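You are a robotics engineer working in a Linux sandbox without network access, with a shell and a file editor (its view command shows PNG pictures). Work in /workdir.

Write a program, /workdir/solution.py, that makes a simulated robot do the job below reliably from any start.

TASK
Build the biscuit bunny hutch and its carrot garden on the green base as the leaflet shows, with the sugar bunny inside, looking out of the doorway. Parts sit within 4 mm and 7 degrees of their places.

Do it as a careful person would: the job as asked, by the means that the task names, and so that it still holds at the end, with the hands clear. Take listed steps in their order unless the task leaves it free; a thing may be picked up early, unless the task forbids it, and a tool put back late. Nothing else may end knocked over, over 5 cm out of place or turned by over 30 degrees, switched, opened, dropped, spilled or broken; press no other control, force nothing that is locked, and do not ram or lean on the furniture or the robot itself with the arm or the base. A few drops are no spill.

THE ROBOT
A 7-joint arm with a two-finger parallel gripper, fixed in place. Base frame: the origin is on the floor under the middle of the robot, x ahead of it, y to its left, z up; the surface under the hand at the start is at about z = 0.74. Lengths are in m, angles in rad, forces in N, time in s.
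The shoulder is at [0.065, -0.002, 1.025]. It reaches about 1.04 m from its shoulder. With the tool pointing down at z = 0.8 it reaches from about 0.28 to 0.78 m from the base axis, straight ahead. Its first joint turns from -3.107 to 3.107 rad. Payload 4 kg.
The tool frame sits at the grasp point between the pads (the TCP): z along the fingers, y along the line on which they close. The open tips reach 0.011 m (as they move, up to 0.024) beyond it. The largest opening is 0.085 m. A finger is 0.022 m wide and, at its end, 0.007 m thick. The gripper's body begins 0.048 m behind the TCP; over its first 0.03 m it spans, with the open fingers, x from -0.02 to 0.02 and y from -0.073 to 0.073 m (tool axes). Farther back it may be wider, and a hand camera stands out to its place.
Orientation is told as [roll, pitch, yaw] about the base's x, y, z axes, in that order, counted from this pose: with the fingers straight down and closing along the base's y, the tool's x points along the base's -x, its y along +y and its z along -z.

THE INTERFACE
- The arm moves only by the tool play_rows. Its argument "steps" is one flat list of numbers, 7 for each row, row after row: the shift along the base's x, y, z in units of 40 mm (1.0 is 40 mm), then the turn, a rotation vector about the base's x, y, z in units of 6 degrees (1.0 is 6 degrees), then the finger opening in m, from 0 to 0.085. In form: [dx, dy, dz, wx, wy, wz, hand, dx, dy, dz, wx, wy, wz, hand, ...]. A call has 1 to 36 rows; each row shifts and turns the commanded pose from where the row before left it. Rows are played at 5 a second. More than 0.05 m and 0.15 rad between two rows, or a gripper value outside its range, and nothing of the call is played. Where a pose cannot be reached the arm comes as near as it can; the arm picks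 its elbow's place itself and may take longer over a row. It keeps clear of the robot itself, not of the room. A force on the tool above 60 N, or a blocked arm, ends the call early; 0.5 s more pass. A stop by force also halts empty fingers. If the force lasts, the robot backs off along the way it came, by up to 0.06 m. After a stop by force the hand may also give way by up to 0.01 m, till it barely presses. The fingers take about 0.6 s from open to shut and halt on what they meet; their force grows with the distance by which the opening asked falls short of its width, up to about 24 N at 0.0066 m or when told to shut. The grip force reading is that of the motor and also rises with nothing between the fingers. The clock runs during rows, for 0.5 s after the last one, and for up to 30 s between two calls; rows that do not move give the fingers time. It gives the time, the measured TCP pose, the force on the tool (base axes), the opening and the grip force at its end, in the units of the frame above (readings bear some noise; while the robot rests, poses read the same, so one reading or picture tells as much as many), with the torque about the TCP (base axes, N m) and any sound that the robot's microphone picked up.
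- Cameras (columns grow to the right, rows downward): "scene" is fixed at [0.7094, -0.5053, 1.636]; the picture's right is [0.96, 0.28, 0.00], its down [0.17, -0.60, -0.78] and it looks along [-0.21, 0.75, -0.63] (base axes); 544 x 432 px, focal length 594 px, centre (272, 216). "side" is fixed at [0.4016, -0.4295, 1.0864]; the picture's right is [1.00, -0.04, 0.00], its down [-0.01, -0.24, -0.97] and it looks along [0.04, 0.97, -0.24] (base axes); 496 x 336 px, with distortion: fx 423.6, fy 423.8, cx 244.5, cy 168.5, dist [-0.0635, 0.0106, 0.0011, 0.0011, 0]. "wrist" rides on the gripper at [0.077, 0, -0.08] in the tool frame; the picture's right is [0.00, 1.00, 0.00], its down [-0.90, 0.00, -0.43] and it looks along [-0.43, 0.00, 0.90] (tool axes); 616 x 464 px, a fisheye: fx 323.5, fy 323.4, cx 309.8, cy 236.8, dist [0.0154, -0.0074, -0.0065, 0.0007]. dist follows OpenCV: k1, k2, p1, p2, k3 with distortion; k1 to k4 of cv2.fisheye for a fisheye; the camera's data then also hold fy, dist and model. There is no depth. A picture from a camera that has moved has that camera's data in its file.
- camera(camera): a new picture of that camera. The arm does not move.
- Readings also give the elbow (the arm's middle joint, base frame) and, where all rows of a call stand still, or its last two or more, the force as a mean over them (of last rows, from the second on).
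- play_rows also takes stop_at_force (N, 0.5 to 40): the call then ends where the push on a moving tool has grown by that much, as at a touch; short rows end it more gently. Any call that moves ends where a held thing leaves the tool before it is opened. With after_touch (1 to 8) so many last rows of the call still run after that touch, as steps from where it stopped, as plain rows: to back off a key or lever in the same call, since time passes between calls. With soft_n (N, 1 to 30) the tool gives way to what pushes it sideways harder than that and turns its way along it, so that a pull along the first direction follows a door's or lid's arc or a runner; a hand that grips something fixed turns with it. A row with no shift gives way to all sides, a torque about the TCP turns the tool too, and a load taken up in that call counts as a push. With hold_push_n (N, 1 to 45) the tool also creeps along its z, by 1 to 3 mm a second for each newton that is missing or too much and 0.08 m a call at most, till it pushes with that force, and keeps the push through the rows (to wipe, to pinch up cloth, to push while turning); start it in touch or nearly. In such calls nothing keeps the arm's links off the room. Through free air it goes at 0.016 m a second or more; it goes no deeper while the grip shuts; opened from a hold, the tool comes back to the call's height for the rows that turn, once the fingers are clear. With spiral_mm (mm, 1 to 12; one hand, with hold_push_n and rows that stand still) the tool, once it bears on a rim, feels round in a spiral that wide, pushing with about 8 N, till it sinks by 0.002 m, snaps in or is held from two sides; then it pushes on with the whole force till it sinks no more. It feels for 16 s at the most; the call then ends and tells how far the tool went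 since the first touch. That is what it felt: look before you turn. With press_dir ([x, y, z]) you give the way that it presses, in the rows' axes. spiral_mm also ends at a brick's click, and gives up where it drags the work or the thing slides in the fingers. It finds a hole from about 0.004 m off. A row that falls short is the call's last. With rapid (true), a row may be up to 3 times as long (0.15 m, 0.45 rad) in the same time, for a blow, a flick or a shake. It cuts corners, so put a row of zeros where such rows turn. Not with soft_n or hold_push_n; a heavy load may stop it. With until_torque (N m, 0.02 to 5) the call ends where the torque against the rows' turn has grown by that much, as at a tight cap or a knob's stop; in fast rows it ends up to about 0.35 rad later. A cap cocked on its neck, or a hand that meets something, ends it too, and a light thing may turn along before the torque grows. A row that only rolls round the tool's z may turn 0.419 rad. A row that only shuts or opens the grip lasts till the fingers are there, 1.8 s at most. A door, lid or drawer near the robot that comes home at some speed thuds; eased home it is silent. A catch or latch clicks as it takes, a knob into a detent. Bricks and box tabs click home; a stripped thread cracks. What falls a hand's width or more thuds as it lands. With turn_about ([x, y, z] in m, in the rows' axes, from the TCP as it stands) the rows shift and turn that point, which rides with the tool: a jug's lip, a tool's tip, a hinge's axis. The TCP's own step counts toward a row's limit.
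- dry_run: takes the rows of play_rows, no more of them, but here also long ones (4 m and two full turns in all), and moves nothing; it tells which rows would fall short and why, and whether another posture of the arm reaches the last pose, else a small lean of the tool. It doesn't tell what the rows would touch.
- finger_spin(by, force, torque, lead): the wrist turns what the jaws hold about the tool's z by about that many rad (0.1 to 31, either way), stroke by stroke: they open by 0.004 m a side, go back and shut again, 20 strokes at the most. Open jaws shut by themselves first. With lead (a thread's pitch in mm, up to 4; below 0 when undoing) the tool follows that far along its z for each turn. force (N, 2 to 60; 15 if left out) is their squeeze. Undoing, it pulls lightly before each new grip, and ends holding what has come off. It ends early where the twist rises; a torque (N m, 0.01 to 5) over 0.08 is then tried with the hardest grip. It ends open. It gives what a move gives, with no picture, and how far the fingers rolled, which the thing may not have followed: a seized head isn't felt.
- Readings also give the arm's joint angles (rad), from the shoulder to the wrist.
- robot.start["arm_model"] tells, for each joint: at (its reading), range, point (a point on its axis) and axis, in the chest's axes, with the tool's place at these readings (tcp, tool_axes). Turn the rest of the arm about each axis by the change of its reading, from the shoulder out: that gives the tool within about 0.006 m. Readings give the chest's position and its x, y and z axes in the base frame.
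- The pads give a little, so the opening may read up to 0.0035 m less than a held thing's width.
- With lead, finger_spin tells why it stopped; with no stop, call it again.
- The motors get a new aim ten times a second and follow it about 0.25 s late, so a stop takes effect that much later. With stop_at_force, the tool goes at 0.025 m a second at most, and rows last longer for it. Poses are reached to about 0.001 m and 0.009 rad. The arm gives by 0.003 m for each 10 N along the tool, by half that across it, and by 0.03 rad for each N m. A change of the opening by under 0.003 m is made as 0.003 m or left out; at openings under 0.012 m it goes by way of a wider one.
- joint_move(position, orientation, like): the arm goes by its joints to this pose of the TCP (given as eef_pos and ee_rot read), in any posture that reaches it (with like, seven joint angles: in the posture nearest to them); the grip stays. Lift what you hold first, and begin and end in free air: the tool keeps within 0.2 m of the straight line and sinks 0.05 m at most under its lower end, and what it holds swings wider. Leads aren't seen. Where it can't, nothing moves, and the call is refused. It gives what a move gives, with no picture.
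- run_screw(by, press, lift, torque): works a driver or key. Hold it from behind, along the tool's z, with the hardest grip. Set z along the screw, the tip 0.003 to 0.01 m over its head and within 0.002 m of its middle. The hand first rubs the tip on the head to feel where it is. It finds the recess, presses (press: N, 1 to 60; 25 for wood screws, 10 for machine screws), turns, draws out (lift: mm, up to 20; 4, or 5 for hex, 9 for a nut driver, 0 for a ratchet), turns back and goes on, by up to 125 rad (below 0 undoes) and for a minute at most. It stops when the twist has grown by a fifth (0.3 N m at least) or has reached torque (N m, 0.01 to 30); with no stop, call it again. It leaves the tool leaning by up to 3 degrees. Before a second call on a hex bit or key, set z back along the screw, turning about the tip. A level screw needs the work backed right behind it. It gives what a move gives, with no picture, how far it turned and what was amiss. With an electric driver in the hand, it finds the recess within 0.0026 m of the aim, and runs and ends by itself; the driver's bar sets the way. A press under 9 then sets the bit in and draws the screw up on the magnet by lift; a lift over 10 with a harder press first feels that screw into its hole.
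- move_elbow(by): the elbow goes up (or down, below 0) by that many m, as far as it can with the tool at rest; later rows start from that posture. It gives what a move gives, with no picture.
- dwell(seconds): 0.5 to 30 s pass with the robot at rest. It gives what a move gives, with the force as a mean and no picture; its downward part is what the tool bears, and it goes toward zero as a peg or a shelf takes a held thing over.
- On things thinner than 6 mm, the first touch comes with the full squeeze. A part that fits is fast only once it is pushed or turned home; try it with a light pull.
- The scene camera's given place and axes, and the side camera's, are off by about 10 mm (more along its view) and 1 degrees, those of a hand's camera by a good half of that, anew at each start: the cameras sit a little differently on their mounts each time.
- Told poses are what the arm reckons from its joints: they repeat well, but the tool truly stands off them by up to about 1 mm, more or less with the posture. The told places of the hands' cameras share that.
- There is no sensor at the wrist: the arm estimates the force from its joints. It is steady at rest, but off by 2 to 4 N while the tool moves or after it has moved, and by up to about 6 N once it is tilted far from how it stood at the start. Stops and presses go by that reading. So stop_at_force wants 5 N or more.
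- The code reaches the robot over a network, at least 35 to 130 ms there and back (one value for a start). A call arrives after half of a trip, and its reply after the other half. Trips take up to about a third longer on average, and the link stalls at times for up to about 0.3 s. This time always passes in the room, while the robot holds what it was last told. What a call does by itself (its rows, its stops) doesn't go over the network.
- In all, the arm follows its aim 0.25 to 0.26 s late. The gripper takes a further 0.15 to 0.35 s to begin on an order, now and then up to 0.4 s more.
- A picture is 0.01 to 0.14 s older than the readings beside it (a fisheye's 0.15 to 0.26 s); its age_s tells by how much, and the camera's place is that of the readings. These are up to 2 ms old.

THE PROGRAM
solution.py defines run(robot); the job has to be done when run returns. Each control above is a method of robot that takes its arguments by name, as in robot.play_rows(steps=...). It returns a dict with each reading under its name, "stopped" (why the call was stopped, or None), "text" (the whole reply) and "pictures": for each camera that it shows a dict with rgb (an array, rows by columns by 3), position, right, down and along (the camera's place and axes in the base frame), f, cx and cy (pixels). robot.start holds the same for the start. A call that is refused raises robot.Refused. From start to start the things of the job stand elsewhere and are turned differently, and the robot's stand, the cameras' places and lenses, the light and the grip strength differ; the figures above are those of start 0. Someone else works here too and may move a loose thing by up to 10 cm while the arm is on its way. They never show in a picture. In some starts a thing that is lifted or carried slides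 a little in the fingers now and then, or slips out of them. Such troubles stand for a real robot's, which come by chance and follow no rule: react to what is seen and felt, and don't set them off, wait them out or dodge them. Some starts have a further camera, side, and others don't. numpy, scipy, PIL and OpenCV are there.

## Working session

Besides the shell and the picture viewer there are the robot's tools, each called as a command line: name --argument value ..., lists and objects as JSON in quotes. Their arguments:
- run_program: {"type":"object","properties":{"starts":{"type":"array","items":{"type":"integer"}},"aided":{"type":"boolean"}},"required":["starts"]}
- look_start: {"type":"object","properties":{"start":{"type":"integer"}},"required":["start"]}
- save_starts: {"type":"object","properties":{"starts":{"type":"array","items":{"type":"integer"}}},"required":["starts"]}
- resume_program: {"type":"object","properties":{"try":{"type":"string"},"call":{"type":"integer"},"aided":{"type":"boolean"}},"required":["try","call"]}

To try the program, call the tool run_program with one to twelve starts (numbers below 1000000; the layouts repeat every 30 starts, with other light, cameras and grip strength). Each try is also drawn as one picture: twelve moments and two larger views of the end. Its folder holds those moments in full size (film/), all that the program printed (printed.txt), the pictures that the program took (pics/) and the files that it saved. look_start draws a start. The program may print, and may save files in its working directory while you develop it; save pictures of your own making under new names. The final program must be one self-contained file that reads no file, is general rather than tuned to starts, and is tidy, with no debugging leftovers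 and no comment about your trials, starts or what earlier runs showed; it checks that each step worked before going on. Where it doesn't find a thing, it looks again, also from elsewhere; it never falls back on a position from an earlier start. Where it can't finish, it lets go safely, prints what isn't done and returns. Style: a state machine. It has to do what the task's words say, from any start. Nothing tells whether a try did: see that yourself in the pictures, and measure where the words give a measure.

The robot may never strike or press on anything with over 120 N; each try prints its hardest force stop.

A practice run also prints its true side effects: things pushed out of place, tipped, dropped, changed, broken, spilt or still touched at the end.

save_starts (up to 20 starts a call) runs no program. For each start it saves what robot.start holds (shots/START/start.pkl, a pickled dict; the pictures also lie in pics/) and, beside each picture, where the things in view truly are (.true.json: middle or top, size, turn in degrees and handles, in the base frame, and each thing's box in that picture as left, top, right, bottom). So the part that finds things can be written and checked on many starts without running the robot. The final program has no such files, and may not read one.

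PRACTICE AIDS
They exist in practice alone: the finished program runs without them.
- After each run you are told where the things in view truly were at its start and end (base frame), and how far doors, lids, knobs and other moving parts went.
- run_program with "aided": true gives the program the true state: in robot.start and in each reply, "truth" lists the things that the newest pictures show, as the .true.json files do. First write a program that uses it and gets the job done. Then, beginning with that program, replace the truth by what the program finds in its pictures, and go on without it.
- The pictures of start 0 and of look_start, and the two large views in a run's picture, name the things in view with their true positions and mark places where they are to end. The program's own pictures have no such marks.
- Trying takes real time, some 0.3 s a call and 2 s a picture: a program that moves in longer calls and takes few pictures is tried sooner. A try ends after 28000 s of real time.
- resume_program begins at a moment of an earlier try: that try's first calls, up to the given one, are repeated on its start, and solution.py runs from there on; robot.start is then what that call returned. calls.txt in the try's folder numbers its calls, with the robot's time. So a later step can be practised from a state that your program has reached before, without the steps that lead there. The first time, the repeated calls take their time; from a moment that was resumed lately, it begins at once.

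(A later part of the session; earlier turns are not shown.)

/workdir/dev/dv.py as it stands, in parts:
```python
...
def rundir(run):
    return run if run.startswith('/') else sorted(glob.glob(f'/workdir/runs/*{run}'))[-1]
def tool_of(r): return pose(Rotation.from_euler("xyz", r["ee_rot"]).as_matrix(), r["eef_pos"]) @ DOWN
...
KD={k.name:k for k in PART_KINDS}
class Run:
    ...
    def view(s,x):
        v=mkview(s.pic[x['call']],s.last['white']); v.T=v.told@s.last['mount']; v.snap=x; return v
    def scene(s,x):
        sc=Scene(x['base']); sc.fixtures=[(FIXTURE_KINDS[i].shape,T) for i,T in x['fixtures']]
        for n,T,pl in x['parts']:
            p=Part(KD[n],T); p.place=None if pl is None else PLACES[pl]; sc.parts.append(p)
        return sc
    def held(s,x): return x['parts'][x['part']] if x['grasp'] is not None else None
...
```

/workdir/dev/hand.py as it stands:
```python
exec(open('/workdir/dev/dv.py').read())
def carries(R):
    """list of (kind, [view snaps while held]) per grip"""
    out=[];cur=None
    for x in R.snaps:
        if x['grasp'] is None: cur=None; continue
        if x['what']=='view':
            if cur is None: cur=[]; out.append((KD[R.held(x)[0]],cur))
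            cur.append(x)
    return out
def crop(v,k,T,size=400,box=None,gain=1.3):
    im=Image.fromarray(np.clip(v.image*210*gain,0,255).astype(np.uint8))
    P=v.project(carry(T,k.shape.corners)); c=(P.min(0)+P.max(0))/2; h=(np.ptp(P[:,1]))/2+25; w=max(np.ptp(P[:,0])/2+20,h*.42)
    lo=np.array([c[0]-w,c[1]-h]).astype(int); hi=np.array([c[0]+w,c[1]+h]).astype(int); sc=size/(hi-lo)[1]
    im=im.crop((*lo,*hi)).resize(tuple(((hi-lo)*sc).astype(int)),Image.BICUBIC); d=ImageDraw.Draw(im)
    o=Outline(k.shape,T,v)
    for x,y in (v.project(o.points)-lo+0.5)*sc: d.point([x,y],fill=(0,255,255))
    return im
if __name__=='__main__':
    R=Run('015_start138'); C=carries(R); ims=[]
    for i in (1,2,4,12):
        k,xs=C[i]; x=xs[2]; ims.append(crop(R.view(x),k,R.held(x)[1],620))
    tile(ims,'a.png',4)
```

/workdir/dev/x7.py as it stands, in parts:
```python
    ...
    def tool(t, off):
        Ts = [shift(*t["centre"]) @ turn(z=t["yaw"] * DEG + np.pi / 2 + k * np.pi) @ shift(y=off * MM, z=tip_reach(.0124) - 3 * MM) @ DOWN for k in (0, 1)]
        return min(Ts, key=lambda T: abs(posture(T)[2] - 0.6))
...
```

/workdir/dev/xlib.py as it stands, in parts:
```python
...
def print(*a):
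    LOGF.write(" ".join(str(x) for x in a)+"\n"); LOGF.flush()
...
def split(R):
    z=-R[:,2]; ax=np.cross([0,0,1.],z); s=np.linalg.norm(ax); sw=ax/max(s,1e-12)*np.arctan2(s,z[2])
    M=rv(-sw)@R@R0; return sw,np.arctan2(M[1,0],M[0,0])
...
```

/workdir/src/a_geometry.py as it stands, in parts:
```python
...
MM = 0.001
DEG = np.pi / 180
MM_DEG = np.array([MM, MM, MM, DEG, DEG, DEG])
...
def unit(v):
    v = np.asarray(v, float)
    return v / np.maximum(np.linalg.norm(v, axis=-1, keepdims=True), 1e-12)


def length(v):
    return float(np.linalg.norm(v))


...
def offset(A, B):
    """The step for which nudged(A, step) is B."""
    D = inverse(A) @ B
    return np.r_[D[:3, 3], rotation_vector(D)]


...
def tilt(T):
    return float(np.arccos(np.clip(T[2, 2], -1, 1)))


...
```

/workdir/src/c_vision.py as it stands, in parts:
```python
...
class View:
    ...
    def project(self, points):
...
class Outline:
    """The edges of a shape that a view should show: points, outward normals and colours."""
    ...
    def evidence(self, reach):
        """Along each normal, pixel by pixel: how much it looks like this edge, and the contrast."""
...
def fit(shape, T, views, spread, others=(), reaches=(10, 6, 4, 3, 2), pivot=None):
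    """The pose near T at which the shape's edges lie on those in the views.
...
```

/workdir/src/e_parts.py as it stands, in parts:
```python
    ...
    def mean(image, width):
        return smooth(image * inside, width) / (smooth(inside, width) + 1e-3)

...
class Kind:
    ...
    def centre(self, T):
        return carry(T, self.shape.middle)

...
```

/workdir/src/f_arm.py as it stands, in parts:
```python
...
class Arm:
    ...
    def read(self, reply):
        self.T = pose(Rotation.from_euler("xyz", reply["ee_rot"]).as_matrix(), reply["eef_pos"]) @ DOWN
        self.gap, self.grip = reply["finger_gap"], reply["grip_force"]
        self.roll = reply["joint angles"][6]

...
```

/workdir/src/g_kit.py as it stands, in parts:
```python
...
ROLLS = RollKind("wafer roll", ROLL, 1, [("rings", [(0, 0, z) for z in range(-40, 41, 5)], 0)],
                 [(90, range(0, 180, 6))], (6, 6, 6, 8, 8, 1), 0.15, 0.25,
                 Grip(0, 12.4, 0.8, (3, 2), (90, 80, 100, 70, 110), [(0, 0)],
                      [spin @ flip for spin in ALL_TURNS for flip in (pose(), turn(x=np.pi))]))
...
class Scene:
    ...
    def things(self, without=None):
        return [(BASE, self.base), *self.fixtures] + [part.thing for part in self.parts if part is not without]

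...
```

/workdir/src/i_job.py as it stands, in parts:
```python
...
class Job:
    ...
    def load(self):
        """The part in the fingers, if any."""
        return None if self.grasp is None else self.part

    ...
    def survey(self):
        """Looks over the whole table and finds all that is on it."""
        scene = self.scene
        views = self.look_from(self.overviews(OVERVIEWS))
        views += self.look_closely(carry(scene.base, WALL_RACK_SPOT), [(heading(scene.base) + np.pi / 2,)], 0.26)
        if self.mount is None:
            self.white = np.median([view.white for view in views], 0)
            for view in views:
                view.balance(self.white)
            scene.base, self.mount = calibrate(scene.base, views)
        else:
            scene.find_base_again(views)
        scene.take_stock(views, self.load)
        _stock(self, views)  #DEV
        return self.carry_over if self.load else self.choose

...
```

View /workdir/view/a.png

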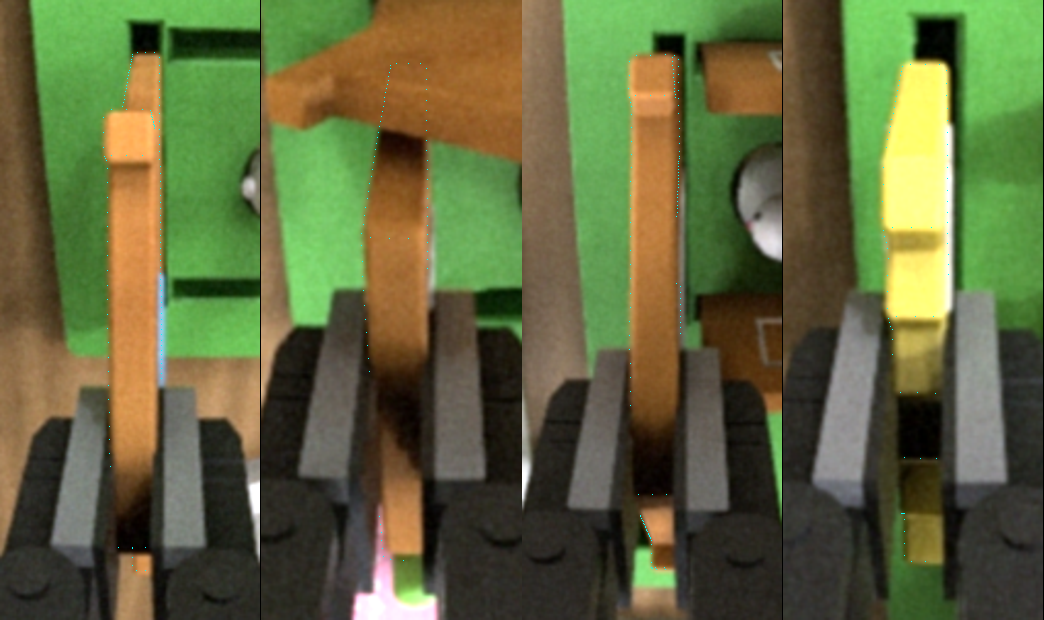

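```bash
cd /workdir && cat > dev/t32.py <<'E'
exec(open('/workdir/dev/hand.py').read().split("if __name__")[0])
for d in sorted(sum([glob.glob('/workdir/runs/'+p+'*') for p in sys.argv[1:]],[])):
    R=Run(d)
    for n,(k,xs) in enumerate(carries(R)):
        E=[]
        for x in xs:
            T=R.held(x)[1]; ts=[t for t in R.pic[x['call']]['truth'] or [] if t['name']==k.name]
            if not ts: continue
            t=min(ts,key=lambda t:length(k.centre(T)-t['centre']))
            E.append((x['state'][0],(np.array(t['centre'])-k.centre(T))@x['tool'][:3,:3]/MM,t['tilt']-(0 if k is ROLLS else tilt(T)/DEG),180-tilt(x['tool'])/DEG))
        if len(E)>2 and (max(length(e[1]-E[0][1]) for e in E)>2.2 or max(abs(e[2]-E[0][2]) for e in E)>2.6):
            print(d[-3:],n,k.name[-6:],' '.join('%s(%.0f,%.0f,%.0f)t%.0f'%(s,*e.round()+0.,round(a)+0.) for s,e,a,sl in E[:5]),'slant %.0f/%.0f'%(E[0][3],E[-1][3]))
E
python dev/t32.py 012 013 015
```

```text
rt4 4  gable p(-1,0,-1)t0 p(3,0,-3)t-2 c(2,0,-4)t3 c(3,0,-4)t4 p(3,0,-4)t4 slant 1/3
rt4 5  gable p(0,0,-1)t0 p(0,0,0)t0 c(0,0,0)t0 p(2,1,-3)t-1 slant 8/1
rt4 8 r roll p(0,0,1)t1 p(0,-1,1)t1 c(0,0,1)t4 p(0,0,0)t4 slant 5/0
rt4 11 carrot p(0,0,2)t2 p(-1,0,1)t1 c(-1,0,1)t4 p(-1,-1,0)t3 slant 10/12
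t10 3 t wall p(-1,0,-1)t-1 p(-1,1,-1)t1 c(1,1,-1)t0 p(1,1,-1)t0 slant 1/0
t10 8 carrot p(-1,0,0)t0 p(-2,0,0)t0 c(1,-1,-1)t0 p(0,0,0)t0 slant 0/0
t11 8 r roll p(0,0,0)t3 p(1,-1,0)t3 c(1,0,0)t11 p(0,0,0)t12 slant 8/0
t12 9 r roll p(-1,0,1)t0 p(0,0,0)t1 c(-1,0,0)t6 p(-1,1,0)t6 slant 6/1
t14 9 carrot p(1,-1,0)t0 p(1,0,1)t0 c(2,1,1)t0 p(0,1,0)t3 slant 0/0
t14 10 carrot p(0,-1,2)t0 p(0,-1,1)t0 c(1,0,1)t1 p(0,1,1)t2 slant 0/1
rt5 5 t roof p(0,0,1)t-3 p(0,0,1)t-3 c(0,1,1)t1 p(0,0,0)t0 slant 11/22
123 1  gable p(0,0,0)t-1 p(-1,1,0)t0 c(0,0,3)t1 p(0,0,3)t0 slant 1/0
123 2  gable p(0,1,-1)t0 p(-3,1,13)t-1 c(-2,1,13)t1 c(-2,0,13)t0 c(-2,0,13)t0 slant 14/10
126 5  gable p(1,-1,-1)t1 p(1,0,-2)t0 c(0,0,-1)t0 p(1,1,3)t0 slant 0/0
126 8 r roll p(1,-1,0)t7 p(1,-1,0)t7 c(1,0,0)t3 p(1,0,0)t1 slant 4/0
128 7 r roll p(-1,0,0)t1 p(1,0,0)t1 c(0,0,0)t1 p(0,0,-4)t0 slant 0/0
135 7 r roll p(0,0,1)t2 p(-1,0,1)t2 c(0,-1,1)t0 p(0,0,-2)t0 slant 2/0
136 0  bunny p(0,0,0)t-2 p(0,0,0)t-1 c(1,0,1)t2 p(1,-1,0)t2 slant 2/0
136 1  gable p(0,1,0)t1 p(0,0,0)t0 c(0,0,7)t0 c(0,0,7)t0 c(0,1,6)t0 slant 5/5
137 7 r roll p(-1,0,2)t0 p(-1,0,1)t0 c(-1,1,1)t10 p(-1,0,-2)t1 slant 9/0
138 7 r roll p(-1,0,0)t0 p(0,0,-1)t1 c(0,0,-1)t11 p(-1,0,-1)t19 slant 11/0
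138 8 carrot p(1,0,0)t0 p(1,0,0)t0 c(2,0,0)t0 p(1,0,-1)t4 slant 0/0
139 2 t wall p(1,0,1)t0 p(0,0,3)t-1 c(0,0,3)t0 c(0,-1,3)t0 c(0,-1,3)t0 slant 10/10
139 5 t roof p(0,0,0)t-1 p(0,0,0)t-1 c(1,0,2)t-4 p(1,0,3)t0 slant 1/32
139 7 r roll p(0,0,1)t0 p(0,0,0)t0 c(1,0,1)t7 p(0,-1,-1)t1 slant 7/0
139 12  fence p(0,0,2)t0 p(0,0,2)t0 c(-1,-1,5)t0 p(0,0,6)t0 slant 0/0
142 7 r roll p(-1,0,-1)t0 p(-1,0,0)t0 c(0,1,0)t1 p(-1,1,-3)t0 slant 2/0
146 0  bunny p(3,0,0)t0 p(2,-1,1)t0 c(1,-1,1)t1 p(1,0,0)t0 slant 0/1
146 7 r roll p(1,1,0)t1 p(1,1,1)t1 c(1,0,1)t11 p(1,1,-1)t0 slant 10/1
```

```bash
cd /workdir && cat > dev/calls.py <<'E'
exec(open('/workdir/dev/dv.py').read())
L=pickle.load(open(rundir(sys.argv[1])+'/calls.pkl','rb')); a,b=int(sys.argv[2]),int(sys.argv[3]); ref=None
for i,(n,kw,r) in enumerate(L['calls'][a-1:b],a):
    if n=='camera':
        print(i,'camera',[(t['centre'],t['tilt'],t['yaw']) for t in r.get('truth',[]) if t['name']==(sys.argv[4] if sys.argv[4:] else '')]); continue
    T=tool_of(r); ref=T if ref is None else ref; S=np.reshape(kw['steps'],(-1,7))
    print(i,'rows',len(S),'ask %.1f'%(S[-1,6]/MM),'t%.1f'%r['time'],(offset(ref,T)/MM_DEG).round(1),'gap %.1f'%(r['finger_gap']/MM),'F',np.round(r['force'],1),(r['stopped'] or '')[:30])
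E
python dev/calls.py 015_start121 177 186 "doorway gable"; python dev/calls.py 015_start123 84 93 "window gable"; grep -n -B3 -A8 "off its place" runs/015_start144/dev.txt | cut -c1-130 | sed 's/  */ /g' | head -14
```

```text
177 rows 4 ask 2.5 t302.6 [0. 0. 0. 0. 0. 0.] gap 4.1 F [-0.2  0.2  1. ] 
178 rows 2 ask 2.5 t303.6 [ 0.5  0.6  0.9  0.2 -0.  -0.5] gap 4.1 F [0.8 0.1 0.9] 
179 rows 2 ask 2.5 t304.6 [ 0.4  0.6  1.1  0.2 -0.  -0.5] gap 4.1 F [0.8 0.3 0.7] 
180 rows 2 ask 2.5 t305.6 [-0.3  1.2 -0.1 -0.   0.1 -0. ] gap 4.1 F [0.2 0.3 0.5] 
181 rows 6 ask 2.5 t307.4 [-5.1 -0.1 16.1 -0.   0.1 -0. ] gap 4.1 F [-0.7  1.6  0.4] 
182 camera [([0.331, 0.599, 0.792], 0, 135.0)]
183 rows 4 ask 11.0 t309.2 [-5.1 -0.1 16.1 -0.   0.1 -0. ] gap 10.8 F [-0.6  1.5 -0.1] 
184 rows 4 ask 14.5 t310.6 [-5.1 -0.1 16.1 -0.   0.1 -0. ] gap 14.9 F [-0.4  1.5  0.1] 
185 rows 7 ask 14.5 t312.6 [ -5.4   0.1 -29.1  -0.    0.1  -0. ] gap 14.9 F [-0.1  2.3  0.8] 
186 camera [([0.32, 0.589, 0.789], 22, 135.0)]
84 rows 4 ask 2.5 t156.8 [0. 0. 0. 0. 0. 0.] gap 5.6 F [ 0.5 -0.5  0.1] 
85 rows 2 ask 2.5 t157.7 [ 1.1  0.8 -0.1  0.   0.   0. ] gap 5.6 F [-0.3 -0.4  0.3] 
86 rows 2 ask 2.5 t158.7 [-0.   0.3  0.1  0.2  0.7  0. ] gap 5.6 F [-0.7 -0.3  0.3] 
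87 rows 2 ask 2.5 t159.7 [ 0.1  0.4  0.2 -0.1  0.  -0. ] gap 5.6 F [-0.5 -0.8  0.8] 
88 rows 6 ask 2.5 t161.7 [ 0.6 -0.2 12.   0.1 -0.1 -0. ] gap 5.6 F [-1.4  0.1  1.5] stopped in row 6: the force on
89 camera [([0.383, 0.581, 0.792], 0, -45.0)]
90 rows 4 ask 11.0 t163.5 [-0.2 -0.4 12.1  0.1  0.  -0. ] gap 10.9 F [-0.7  0.7  1. ] 
91 rows 4 ask 14.5 t164.9 [-0.2 -0.4 12.1  0.1  0.  -0. ] gap 14.9 F [-0.7  0.7  1. ] 
92 rows 7 ask 14.5 t166.8 [  1.1  -0.3 -32.8   0.1   0.   -0. ] gap 14.9 F [-0.2  0.3  0.1] 
93 camera [([0.389, 0.587, 0.792], 11, -45.0)]
132-check [195] t326 cpu21
133- fit gable 0.21 0.21 [-0.1 2.3 -0.2 -2.2 1.1 3. ] err [ 0. -1. 0.] y3 t2/6 
134- off the doorway gable [ 0.8 4.2 -0.2 3.9]
135: SETBACK the doorway gable is off its place
136-choose [196] t326 cpu21
137-locate doorway gable [196] t326 cpu21
138- fit gable 0.27 0.27 [-0.5 -3.4 -0.5 -4.4 -0.4 -3.9] err [ 0. 0. -1.] y-1 t7/6 
139- SETBACK the doorway gable is not where it was
140-survey [199] t333 cpu21
141- base 0.76 14618 [ 0.5 -0.2 -0.2 0. 0. 0. ]
142- stock fix 11112 able:1 able: wall: ence:0,1,1 roof:1,0 roll:1 rrot:1,2,1,1 unny: door [0.25, 0.42]
143-choose [226] t385 cpu32
```

```bash
cd /workdir && sed -n '180,184p' runs/015_start121/calls.txt | cut -c1-100; cat > solution.py <<'E'
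def run(robot):
    def show(tag):
        r = robot.camera(camera="wrist")
        print(tag, round(r["time"],1), round(r["finger_gap"]*1000,1), [(t["centre"], t["tilt"]) for t in r["truth"] if "doorway" in t["name"]])
    show("start")
    robot.play_rows(steps=[0,0,0,0,0,0,0.011]*4); show("11")
    robot.play_rows(steps=[0,0,0,0,0,0,0.0145]*4); show("14.5")
    robot.dwell(seconds=1); show("wait")
    import numpy as np
    from scipy.spatial.transform import Rotation
    z = Rotation.from_euler("xyz", robot.start["ee_rot"]).as_matrix() @ [0,0,1]
    for i in range(4):
        robot.play_rows(steps=[*(z*0.2),0,0,0,0.0145]); show("up")
E
```

```text
180 305.6 s play_rows
181 307.4 s play_rows
182 307.4 s camera
183 309.2 s play_rows
184 310.6 s play_rows
```

resume_program --try "015_start121" --call 181 --aided true

```text
start 121: the program crashed; ended at 307 s after 1 calls; force stops 0; side effects: bh front is still touched; picture: runs/016_start121/film.png
truly, at the start (base frame, m): garden base middle [0.4, 0.583, 0.748], turned -45.0 degrees; window gable middle [0.227, 0.79, 0.792], turned -38.0 degrees; doorway gable middle [0.196, 0.751, 0.792], turned -38.0 degrees; biscuit wall middle [0.165, 0.712, 0.774], turned -38.0 degrees; biscuit wall middle [0.133, 0.672, 0.774], turned -38.0 degrees; sugar fence middle [0.603, 0.452, 0.763], turned -50.0 degrees; sugar fence middle [0.574, 0.427, 0.763], turned -50.0 degrees; sugar fence middle [0.545, 0.403, 0.763], turned -50.0 degrees; marzipan carrot middle [0.422, 0.269, 0.763], turned 128.0 degrees; marzipan carrot middle [0.384, 0.442, 0.768], turned 1.0 degrees; marzipan carrot middle [0.664, 0.353, 0.763], turned 166.0 degrees; marzipan carrot middle [0.611, 0.298, 0.763], turned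 29.0 degrees; biscuit roof middle [0.188, 0.523, 0.757], turned -127.0 degrees; biscuit roof middle [0.283, 0.488, 0.757], turned -45.0 degrees; wafer roll middle [0.292, 0.369, 0.746], turned 59.0 degrees; sugar bunny middle [0.091, 0.625, 0.765], turned 118.0 degrees
truly, at the end (base frame, m): garden base middle [0.4, 0.583, 0.748], turned -45.0 degrees; window gable middle [0.383, 0.652, 0.792], turned -44.0 degrees; doorway gable middle [0.331, 0.599, 0.792], turned 135.0 degrees; biscuit wall middle [0.386, 0.598, 0.774], turned 45.0 degrees; biscuit wall middle [0.33, 0.653, 0.774], turned 45.0 degrees; sugar fence middle [0.603, 0.452, 0.763], turned -50.0 degrees; sugar fence middle [0.574, 0.427, 0.763], turned -50.0 degrees; sugar fence middle [0.545, 0.403, 0.763], turned -50.0 degrees; marzipan carrot middle [0.422, 0.269, 0.763], turned 128.0 degrees; marzipan carrot middle [0.384, 0.442, 0.768], turned 1.0 degrees; marzipan carrot middle [0.664, 0.353, 0.763], turned 166.0 degrees; marzipan carrot middle [0.611, 0.298, 0.763], turned 29.0 degrees; biscuit roof middle [0.188, 0.523, 0.757], turned -127.0 degrees; biscuit roof middle [0.283, 0.488, 0.757], turned -45.0 degrees; wafer roll middle [0.292, 0.369, 0.746], turned 59.0 degrees; sugar bunny middle [0.354, 0.622, 0.775], turned -46.0 degrees
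Traceback (most recent call last):
  File "solution.py", line 5, in run
    show("start")
    ~~~~^^^^^^^^^
  File "solution.py", line 4, in show
    print(tag, round(r["time"],1), round(r["finger_gap"]*1000,1), [(t["centre"], t["tilt"]) for t in r["truth"] if "doorway" in t["name"]])
                     ~^^^^^^^^
KeyError: 'time'
```

```bash
cd /workdir && sed -i 's/round(r\["time"\],1), round(r\["finger_gap"\]\*1000,1), //' solution.py
```

```text
(no output)
```

resume_program --try "015_start121" --call 181 --aided true

```text
start 121: the program ran to its end; ended at 316 s after 15 calls; force stops 0; side effects: none; picture: runs/017_start121/film.png
truly, at the start (base frame, m): garden base middle [0.4, 0.583, 0.748], turned -45.0 degrees; window gable middle [0.227, 0.79, 0.792], turned -38.0 degrees; doorway gable middle [0.196, 0.751, 0.792], turned -38.0 degrees; biscuit wall middle [0.165, 0.712, 0.774], turned -38.0 degrees; biscuit wall middle [0.133, 0.672, 0.774], turned -38.0 degrees; sugar fence middle [0.603, 0.452, 0.763], turned -50.0 degrees; sugar fence middle [0.574, 0.427, 0.763], turned -50.0 degrees; sugar fence middle [0.545, 0.403, 0.763], turned -50.0 degrees; marzipan carrot middle [0.422, 0.269, 0.763], turned 128.0 degrees; marzipan carrot middle [0.384, 0.442, 0.768], turned 1.0 degrees; marzipan carrot middle [0.664, 0.353, 0.763], turned 166.0 degrees; marzipan carrot middle [0.611, 0.298, 0.763], turned 29.0 degrees; biscuit roof middle [0.188, 0.523, 0.757], turned -127.0 degrees; biscuit roof middle [0.283, 0.488, 0.757], turned -45.0 degrees; wafer roll middle [0.292, 0.369, 0.746], turned 59.0 degrees; sugar bunny middle [0.091, 0.625, 0.765], turned 118.0 degrees
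truly, at the end (base frame, m): garden base middle [0.4, 0.583, 0.748], turned -45.0 degrees; window gable middle [0.383, 0.652, 0.792], turned -44.0 degrees; doorway gable middle [0.32, 0.589, 0.789], turned 135.0 degrees; biscuit wall middle [0.386, 0.598, 0.774], turned 45.0 degrees; biscuit wall middle [0.33, 0.653, 0.774], turned 45.0 degrees; sugar fence middle [0.603, 0.452, 0.763], turned -50.0 degrees; sugar fence middle [0.574, 0.427, 0.763], turned -50.0 degrees; sugar fence middle [0.545, 0.403, 0.763], turned -50.0 degrees; marzipan carrot middle [0.422, 0.269, 0.763], turned 128.0 degrees; marzipan carrot middle [0.384, 0.442, 0.768], turned 1.0 degrees; marzipan carrot middle [0.664, 0.353, 0.763], turned 166.0 degrees; marzipan carrot middle [0.611, 0.298, 0.763], turned 29.0 degrees; biscuit roof middle [0.188, 0.523, 0.757], turned -127.0 degrees; biscuit roof middle [0.283, 0.488, 0.757], turned -45.0 degrees; wafer roll middle [0.292, 0.369, 0.746], turned 59.0 degrees; sugar bunny middle [0.354, 0.622, 0.775], turned -46.0 degrees
start [([0.331, 0.599, 0.792], 0)]
11 [([0.33, 0.598, 0.792], 2)]
14.5 [([0.329, 0.598, 0.792], 4)]
wait [([0.329, 0.598, 0.792], 4)]
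up [([0.329, 0.598, 0.792], 4)]
up [([0.329, 0.597, 0.792], 4)]
up [([0.329, 0.597, 0.792], 4)]
up [([0.32, 0.589, 0.789], 22)]
```

```bash
cd /workdir && cat > solution.py <<'E'
import numpy as np
def run(robot):
    out=[]
    def show(tag):
        r = robot.camera(camera="wrist")
        out.append("%s:%s" % (tag, [t["tilt"] for t in r["truth"] if "doorway" in t["name"]][0]))
    def hand(g,n=4,d=(0,0,0)):
        r=robot.play_rows(steps=[*(np.array(d)/40),0,0,0,g/1000]+[0,0,0,0,0,0,g/1000]*(n-1)); return r
    def test(name,gs):
        out.append("\n"+name)
        for g in gs:
            r=hand(g); show("%.1f"%(r["finger_gap"]*1000)); robot.dwell(seconds=1.5); show("w")
        r=hand(2.5,6); out.append("F%s"%np.round(r["force"],1))
    test("A",[11,14.5])
    test("A2",[12.2])
    v=np.array([.707,.707,0])
    r=hand(2.5,3,(0,0,-1.5)); out.append("F%s"%np.round(r["force"],1)); test("pressed",[12.2,15.5])
    hand(2.5,3,v*1); test("+v",[12.2,15.5])
    hand(2.5,3,-v*2); test("-v",[12.2,15.5])
    hand(2.5,3,v*1+(0,0,2.5)); test("high",[12.2,15.5])
    print(" ".join(out))
E
```

```text
(no output)
```

resume_program --try "015_start121" --call 181 --aided true

```text
start 121: the program ran to its end; ended at 367 s after 54 calls; force stops 0; side effects: bh front is still touched; picture: runs/018_start121/film.png
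truly, at the start (base frame, m): garden base middle [0.4, 0.583, 0.748], turned -45.0 degrees; window gable middle [0.227, 0.79, 0.792], turned -38.0 degrees; doorway gable middle [0.196, 0.751, 0.792], turned -38.0 degrees; biscuit wall middle [0.165, 0.712, 0.774], turned -38.0 degrees; biscuit wall middle [0.133, 0.672, 0.774], turned -38.0 degrees; sugar fence middle [0.603, 0.452, 0.763], turned -50.0 degrees; sugar fence middle [0.574, 0.427, 0.763], turned -50.0 degrees; sugar fence middle [0.545, 0.403, 0.763], turned -50.0 degrees; marzipan carrot middle [0.422, 0.269, 0.763], turned 128.0 degrees; marzipan carrot middle [0.384, 0.442, 0.768], turned 1.0 degrees; marzipan carrot middle [0.664, 0.353, 0.763], turned 166.0 degrees; marzipan carrot middle [0.611, 0.298, 0.763], turned 29.0 degrees; biscuit roof middle [0.188, 0.523, 0.757], turned -127.0 degrees; biscuit roof middle [0.283, 0.488, 0.757], turned -45.0 degrees; wafer roll middle [0.292, 0.369, 0.746], turned 59.0 degrees; sugar bunny middle [0.091, 0.625, 0.765], turned 118.0 degrees
truly, at the end (base frame, m): garden base middle [0.4, 0.583, 0.748], turned -45.0 degrees; window gable middle [0.383, 0.652, 0.792], turned -44.0 degrees; doorway gable middle [0.331, 0.599, 0.792], turned 135.0 degrees; biscuit wall middle [0.386, 0.598, 0.774], turned 45.0 degrees; biscuit wall middle [0.33, 0.653, 0.774], turned 45.0 degrees; sugar fence middle [0.603, 0.452, 0.763], turned -50.0 degrees; sugar fence middle [0.574, 0.427, 0.763], turned -50.0 degrees; sugar fence middle [0.545, 0.403, 0.763], turned -50.0 degrees; marzipan carrot middle [0.422, 0.269, 0.763], turned 128.0 degrees; marzipan carrot middle [0.384, 0.442, 0.768], turned 1.0 degrees; marzipan carrot middle [0.664, 0.353, 0.763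], turned 166.0 degrees; marzipan carrot middle [0.611, 0.298, 0.763], turned 29.0 degrees; biscuit roof middle [0.188, 0.523, 0.757], turned -127.0 degrees; biscuit roof middle [0.283, 0.488, 0.757], turned -45.0 degrees; wafer roll middle [0.292, 0.369, 0.746], turned 59.0 degrees; sugar bunny middle [0.354, 0.622, 0.775], turned -46.0 degrees

A 10.8:2 w:2 14.9:4 w:4 F[-0.5  1.5  0.1] 
A2 12.0:3 w:3 F[-0.6  1.5  0. ] F[-0.6  1.2  3. ] 
pressed 12.0:3 w:3 16.1:4 w:4 F[0.3 0.3 0.2] 
+v 12.0:1 w:0 16.1:0 w:0 F[0.3 0.1 0.5] 
-v 12.0:3 w:3 16.1:4 w:4 F[-1.   0.5  1.4] 
high 12.0:0 w:0 16.1:0 w:0 F[-0.6  0.9  1. ]
```

```bash
cd /workdir && cat > dev/t33.py <<'E'
exec(open('/workdir/dev/hand.py').read().split("if __name__")[0])
import os
def cases():
    if os.path.exists('/tmp/hand.pkl'): return pickle.load(open('/tmp/hand.pkl','rb'))
    out=[]
    for d in sorted(glob.glob('/workdir/runs/01[35]*')):
        R=Run(d)
        for n,(k,xs) in enumerate(carries(R)):
            E=[]
            for x in xs:
                T=R.held(x)[1]; ts=[t for t in R.pic[x['call']]['truth'] or [] if t['name']==k.name]
                E.append((np.array(min(ts,key=lambda t:length(k.centre(T)-t['centre']))['centre'])-k.centre(T))@x['tool'][:3,:3]/MM if ts else None)
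            for j,x in enumerate(xs):
                if x['state']=='carry_over' and E[j] is not None:
                    near=[e for e in E if e is not None and length(e-E[j])<1.9]
                    out.append((d,n,k.name,R.snaps.index(x) if False else [i for i,s in enumerate(R.snaps) if s is x][0],np.mean(near,0))); break
    pickle.dump(out,open('/tmp/hand.pkl','wb')); return out
def hough(shape,T,view,tool,others,xs,zs):
    T=fit(shape,T,[view],(0.01,1.5,0.01,1,0.01,1)*MM_DEG,others,(6,4,3),pivot=tool)
    o=Outline(shape,T,view,others); reach=40
    score,_=o.evidence(reach); score=ndimage.maximum_filter1d(score,1,1); score=ndimage.gaussian_filter1d(score,0.8,1)
    w=np.minimum(o.span,8)*(np.abs(o.normals@tool[:3,1])<0.8)
    G=np.array([(x,0,z) for x in xs for z in zs])*MM@tool[:3,:3].T
    P=view.project(o.points); N=unit(view.project(o.points+o.normals*o.pixel[:,None])-P); sc=np.linalg.norm(view.project(o.points+o.normals*o.pixel[:,None])-P,axis=1)
    m=((view.project(o.points[None]+G[:,None])-P)*N).sum(-1)/sc+reach
    v=ndimage.map_coordinates(score,[np.broadcast_to(np.arange(len(w)),m.shape),m],order=1)
    return (v*w).sum(1).reshape(len(xs),len(zs))*2,w.sum()
if __name__=='__main__':
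  res={}; R=None
  for d,n,kn,i,e in cases():
    if R is None or R.dir!=d: R=Run(d)
    k=KD[kn]; x=R.snaps[i]; v=R.view(x); sc=R.scene(x); p=sc.parts[x['part']]
    xs=np.arange(-4,4.1,.25); zs=np.arange(-3,16,.5)
    S,tot=hough(k.shape,p.T,v,x['tool'],sc.things(p),xs,zs)
    S=S/(tot+10); Q=S-0.012*np.abs(xs)[:,None]-0.006*np.abs(zs)
    a,b=np.unravel_index(Q.argmax(),Q.shape); a0=S[:,np.abs(zs).argmin()].argmax()
    res.setdefault(kn,[]).append((e[0],e[2],xs[a],zs[b],xs[a0],S[a,b],tot))
  for kn,r in res.items():
    r=np.array(r); ok=np.abs(r[:,1])<2; rs=lambda v:'%.1f±%.1f'%(np.median(v),1.48*np.median(np.abs(v-np.median(v))))
    print(kn[-12:],len(r),'raw x',rs(r[:,0]),'z',rs(r[ok,1]),'| 2D x',rs(r[:,2]-r[:,0]),'z',rs(r[:,3]-r[:,1]),'bad',(np.abs(r[:,3]-r[:,1])>3).sum(),'| 1D',rs((r[:,4]-r[:,0])[ok]),'bad',(np.abs(r[:,4]-r[:,0])[ok]>1.5).sum(),'S %.2f n %d'%(np.median(r[:,5]),np.median(r[:,6])),'slid',r[~ok][:,[1,3]].round(0).tolist())
E
python dev/t33.py
```

```text
sugar bunny 21 raw x 0.5±1.2 z 0.3±0.5 | 2D x 0.0±1.2 z -0.6±0.9 bad 0 | 1D -0.1±1.8 bad 7 S 0.31 n 187 slid []
window gable 20 raw x 0.1±0.3 z -0.5±0.7 | 2D x 0.1±0.5 z 0.6±1.6 bad 3 | 1D 0.2±0.4 bad 1 S 0.20 n 77 slid [[3.0, -2.0], [13.0, 3.0], [6.0, 7.0]]
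biscuit wall 32 raw x 0.3±0.6 z -0.0±0.7 | 2D x -0.3±1.2 z 0.4±1.2 bad 1 | 1D -0.3±0.9 bad 1 S 0.26 n 35 slid [[3.0, 2.0]]
oorway gable 16 raw x 0.2±0.8 z -0.1±0.9 | 2D x -0.0±0.5 z 0.8±1.0 bad 1 | 1D 0.1±0.6 bad 0 S 0.22 n 78 slid []
biscuit roof 29 raw x 0.1±0.8 z 0.1±0.7 | 2D x 0.3±0.7 z -0.1±0.8 bad 0 | 1D 0.3±0.6 bad 1 S 0.23 n 836 slid [[2.0, 2.0]]
wafer roll 13 raw x -0.1±0.7 z 0.1±0.5 | 2D x -0.0±0.5 z -0.3±0.5 bad 0 | 1D 0.1±0.6 bad 0 S 0.36 n 522 slid []
zipan carrot 50 raw x 0.1±0.6 z 0.6±0.7 | 2D x -0.6±1.1 z -0.2±1.0 bad 2 | 1D -0.3±0.9 bad 3 S 0.24 n 62 slid []
sugar fence 30 raw x -0.3±0.4 z 0.4±0.9 | 2D x 0.6±0.5 z -1.6±1.3 bad 7 | 1D -0.4±0.6 bad 4 S 0.29 n 111 slid [[6.0, 3.0]]
```

```bash
cd /workdir && cat > dev/stats.py <<'E'
import re,sys,glob,collections,numpy as np
S=collections.defaultdict(list); O=collections.defaultdict(list)
for d in sorted(sum([glob.glob('/workdir/runs/%s*'%p) for p in sys.argv[1:]],[])):
    st=''; roofed=False
    for l in open(d+'/dev.txt'):
        if not l.startswith(' '): st=l.split()[0]
        if 'off a roof' in l: roofed=True
        s=st+('2' if st=='review' and roofed else '')
        m=re.match(r'   fit (.{6}) (\S+) (\S+)',l)
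        if m: k=m[1]; S[k,s].append((float(m[2]),float(m[3])))
        m=re.match(r'   off .*\[(.*)\]',l)
        if m and st!='locate': v=[float(x) for x in m[1].split()]; O[k,s].append((np.linalg.norm(v[:3]),v[3]))
for k in sorted({k for k,_ in S}):
    print(k,' | '.join('%s %s'%(s[:3]+s[6:7]*(s[-1]=='2'),'/'.join('%.0f'%(100*x) for x in np.percentile(np.array(S[k,s])[:,0],[0,10,50])))+(' d%.1f/%.1f a%.1f/%.1f'%(*np.percentile(np.array(O[k,s]),[90,100],axis=0).T.ravel(),) if O[k,s] else '') for kk,s in sorted(S) if kk==k))
E
python dev/stats.py 015
```

```text
 bunny app 33/43/55 | che 52/52/56 d1.9/2.7 a2.4/3.0 | loc 12/36/54 | rev 38/38/40 d1.6/2.0 a2.0/2.8 | rev2 0/0/0 d1.7/2.0 a2.1/2.8
 fence app 47/49/55 | che 46/51/57 d1.7/2.1 a1.7/1.9 | loc 42/44/51 | rev2 45/45/53 d1.9/2.2 a1.2/1.7
 gable app 45/47/51 | che 4/21/58 d1.7/4.3 a1.1/3.9 | loc 27/34/49 | rev 42/44/48 d1.6/1.7 a0.6/1.4 | rev2 26/28/34 d1.5/1.7 a0.8/0.9
carrot app 41/46/54 | che 30/32/37 d1.2/1.5 a1.5/1.6 | loc 41/46/55 | rev2 39/40/44 d1.6/1.7 a1.5/2.3
r roll app 51/51/55 | che 57/57/59 d1.9/2.2 a0.5/0.6 | loc 49/50/64 | rev2 57/59/62 d2.0/2.1 a0.5/0.5
t roof app 28/29/31 | che 28/31/34 d1.7/1.8 a3.6/5.0 | loc 24/29/32 | rev2 29/30/34 d1.1/1.4 a0.8/4.6
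t wall app 42/46/57 | che 41/48/57 d1.3/2.1 a1.9/3.4 | loc 37/44/52 | rev 37/38/48 d1.4/1.8 a0.9/1.8 | rev2 0/12/36 d1.7/1.9 a4.7/7.4
```

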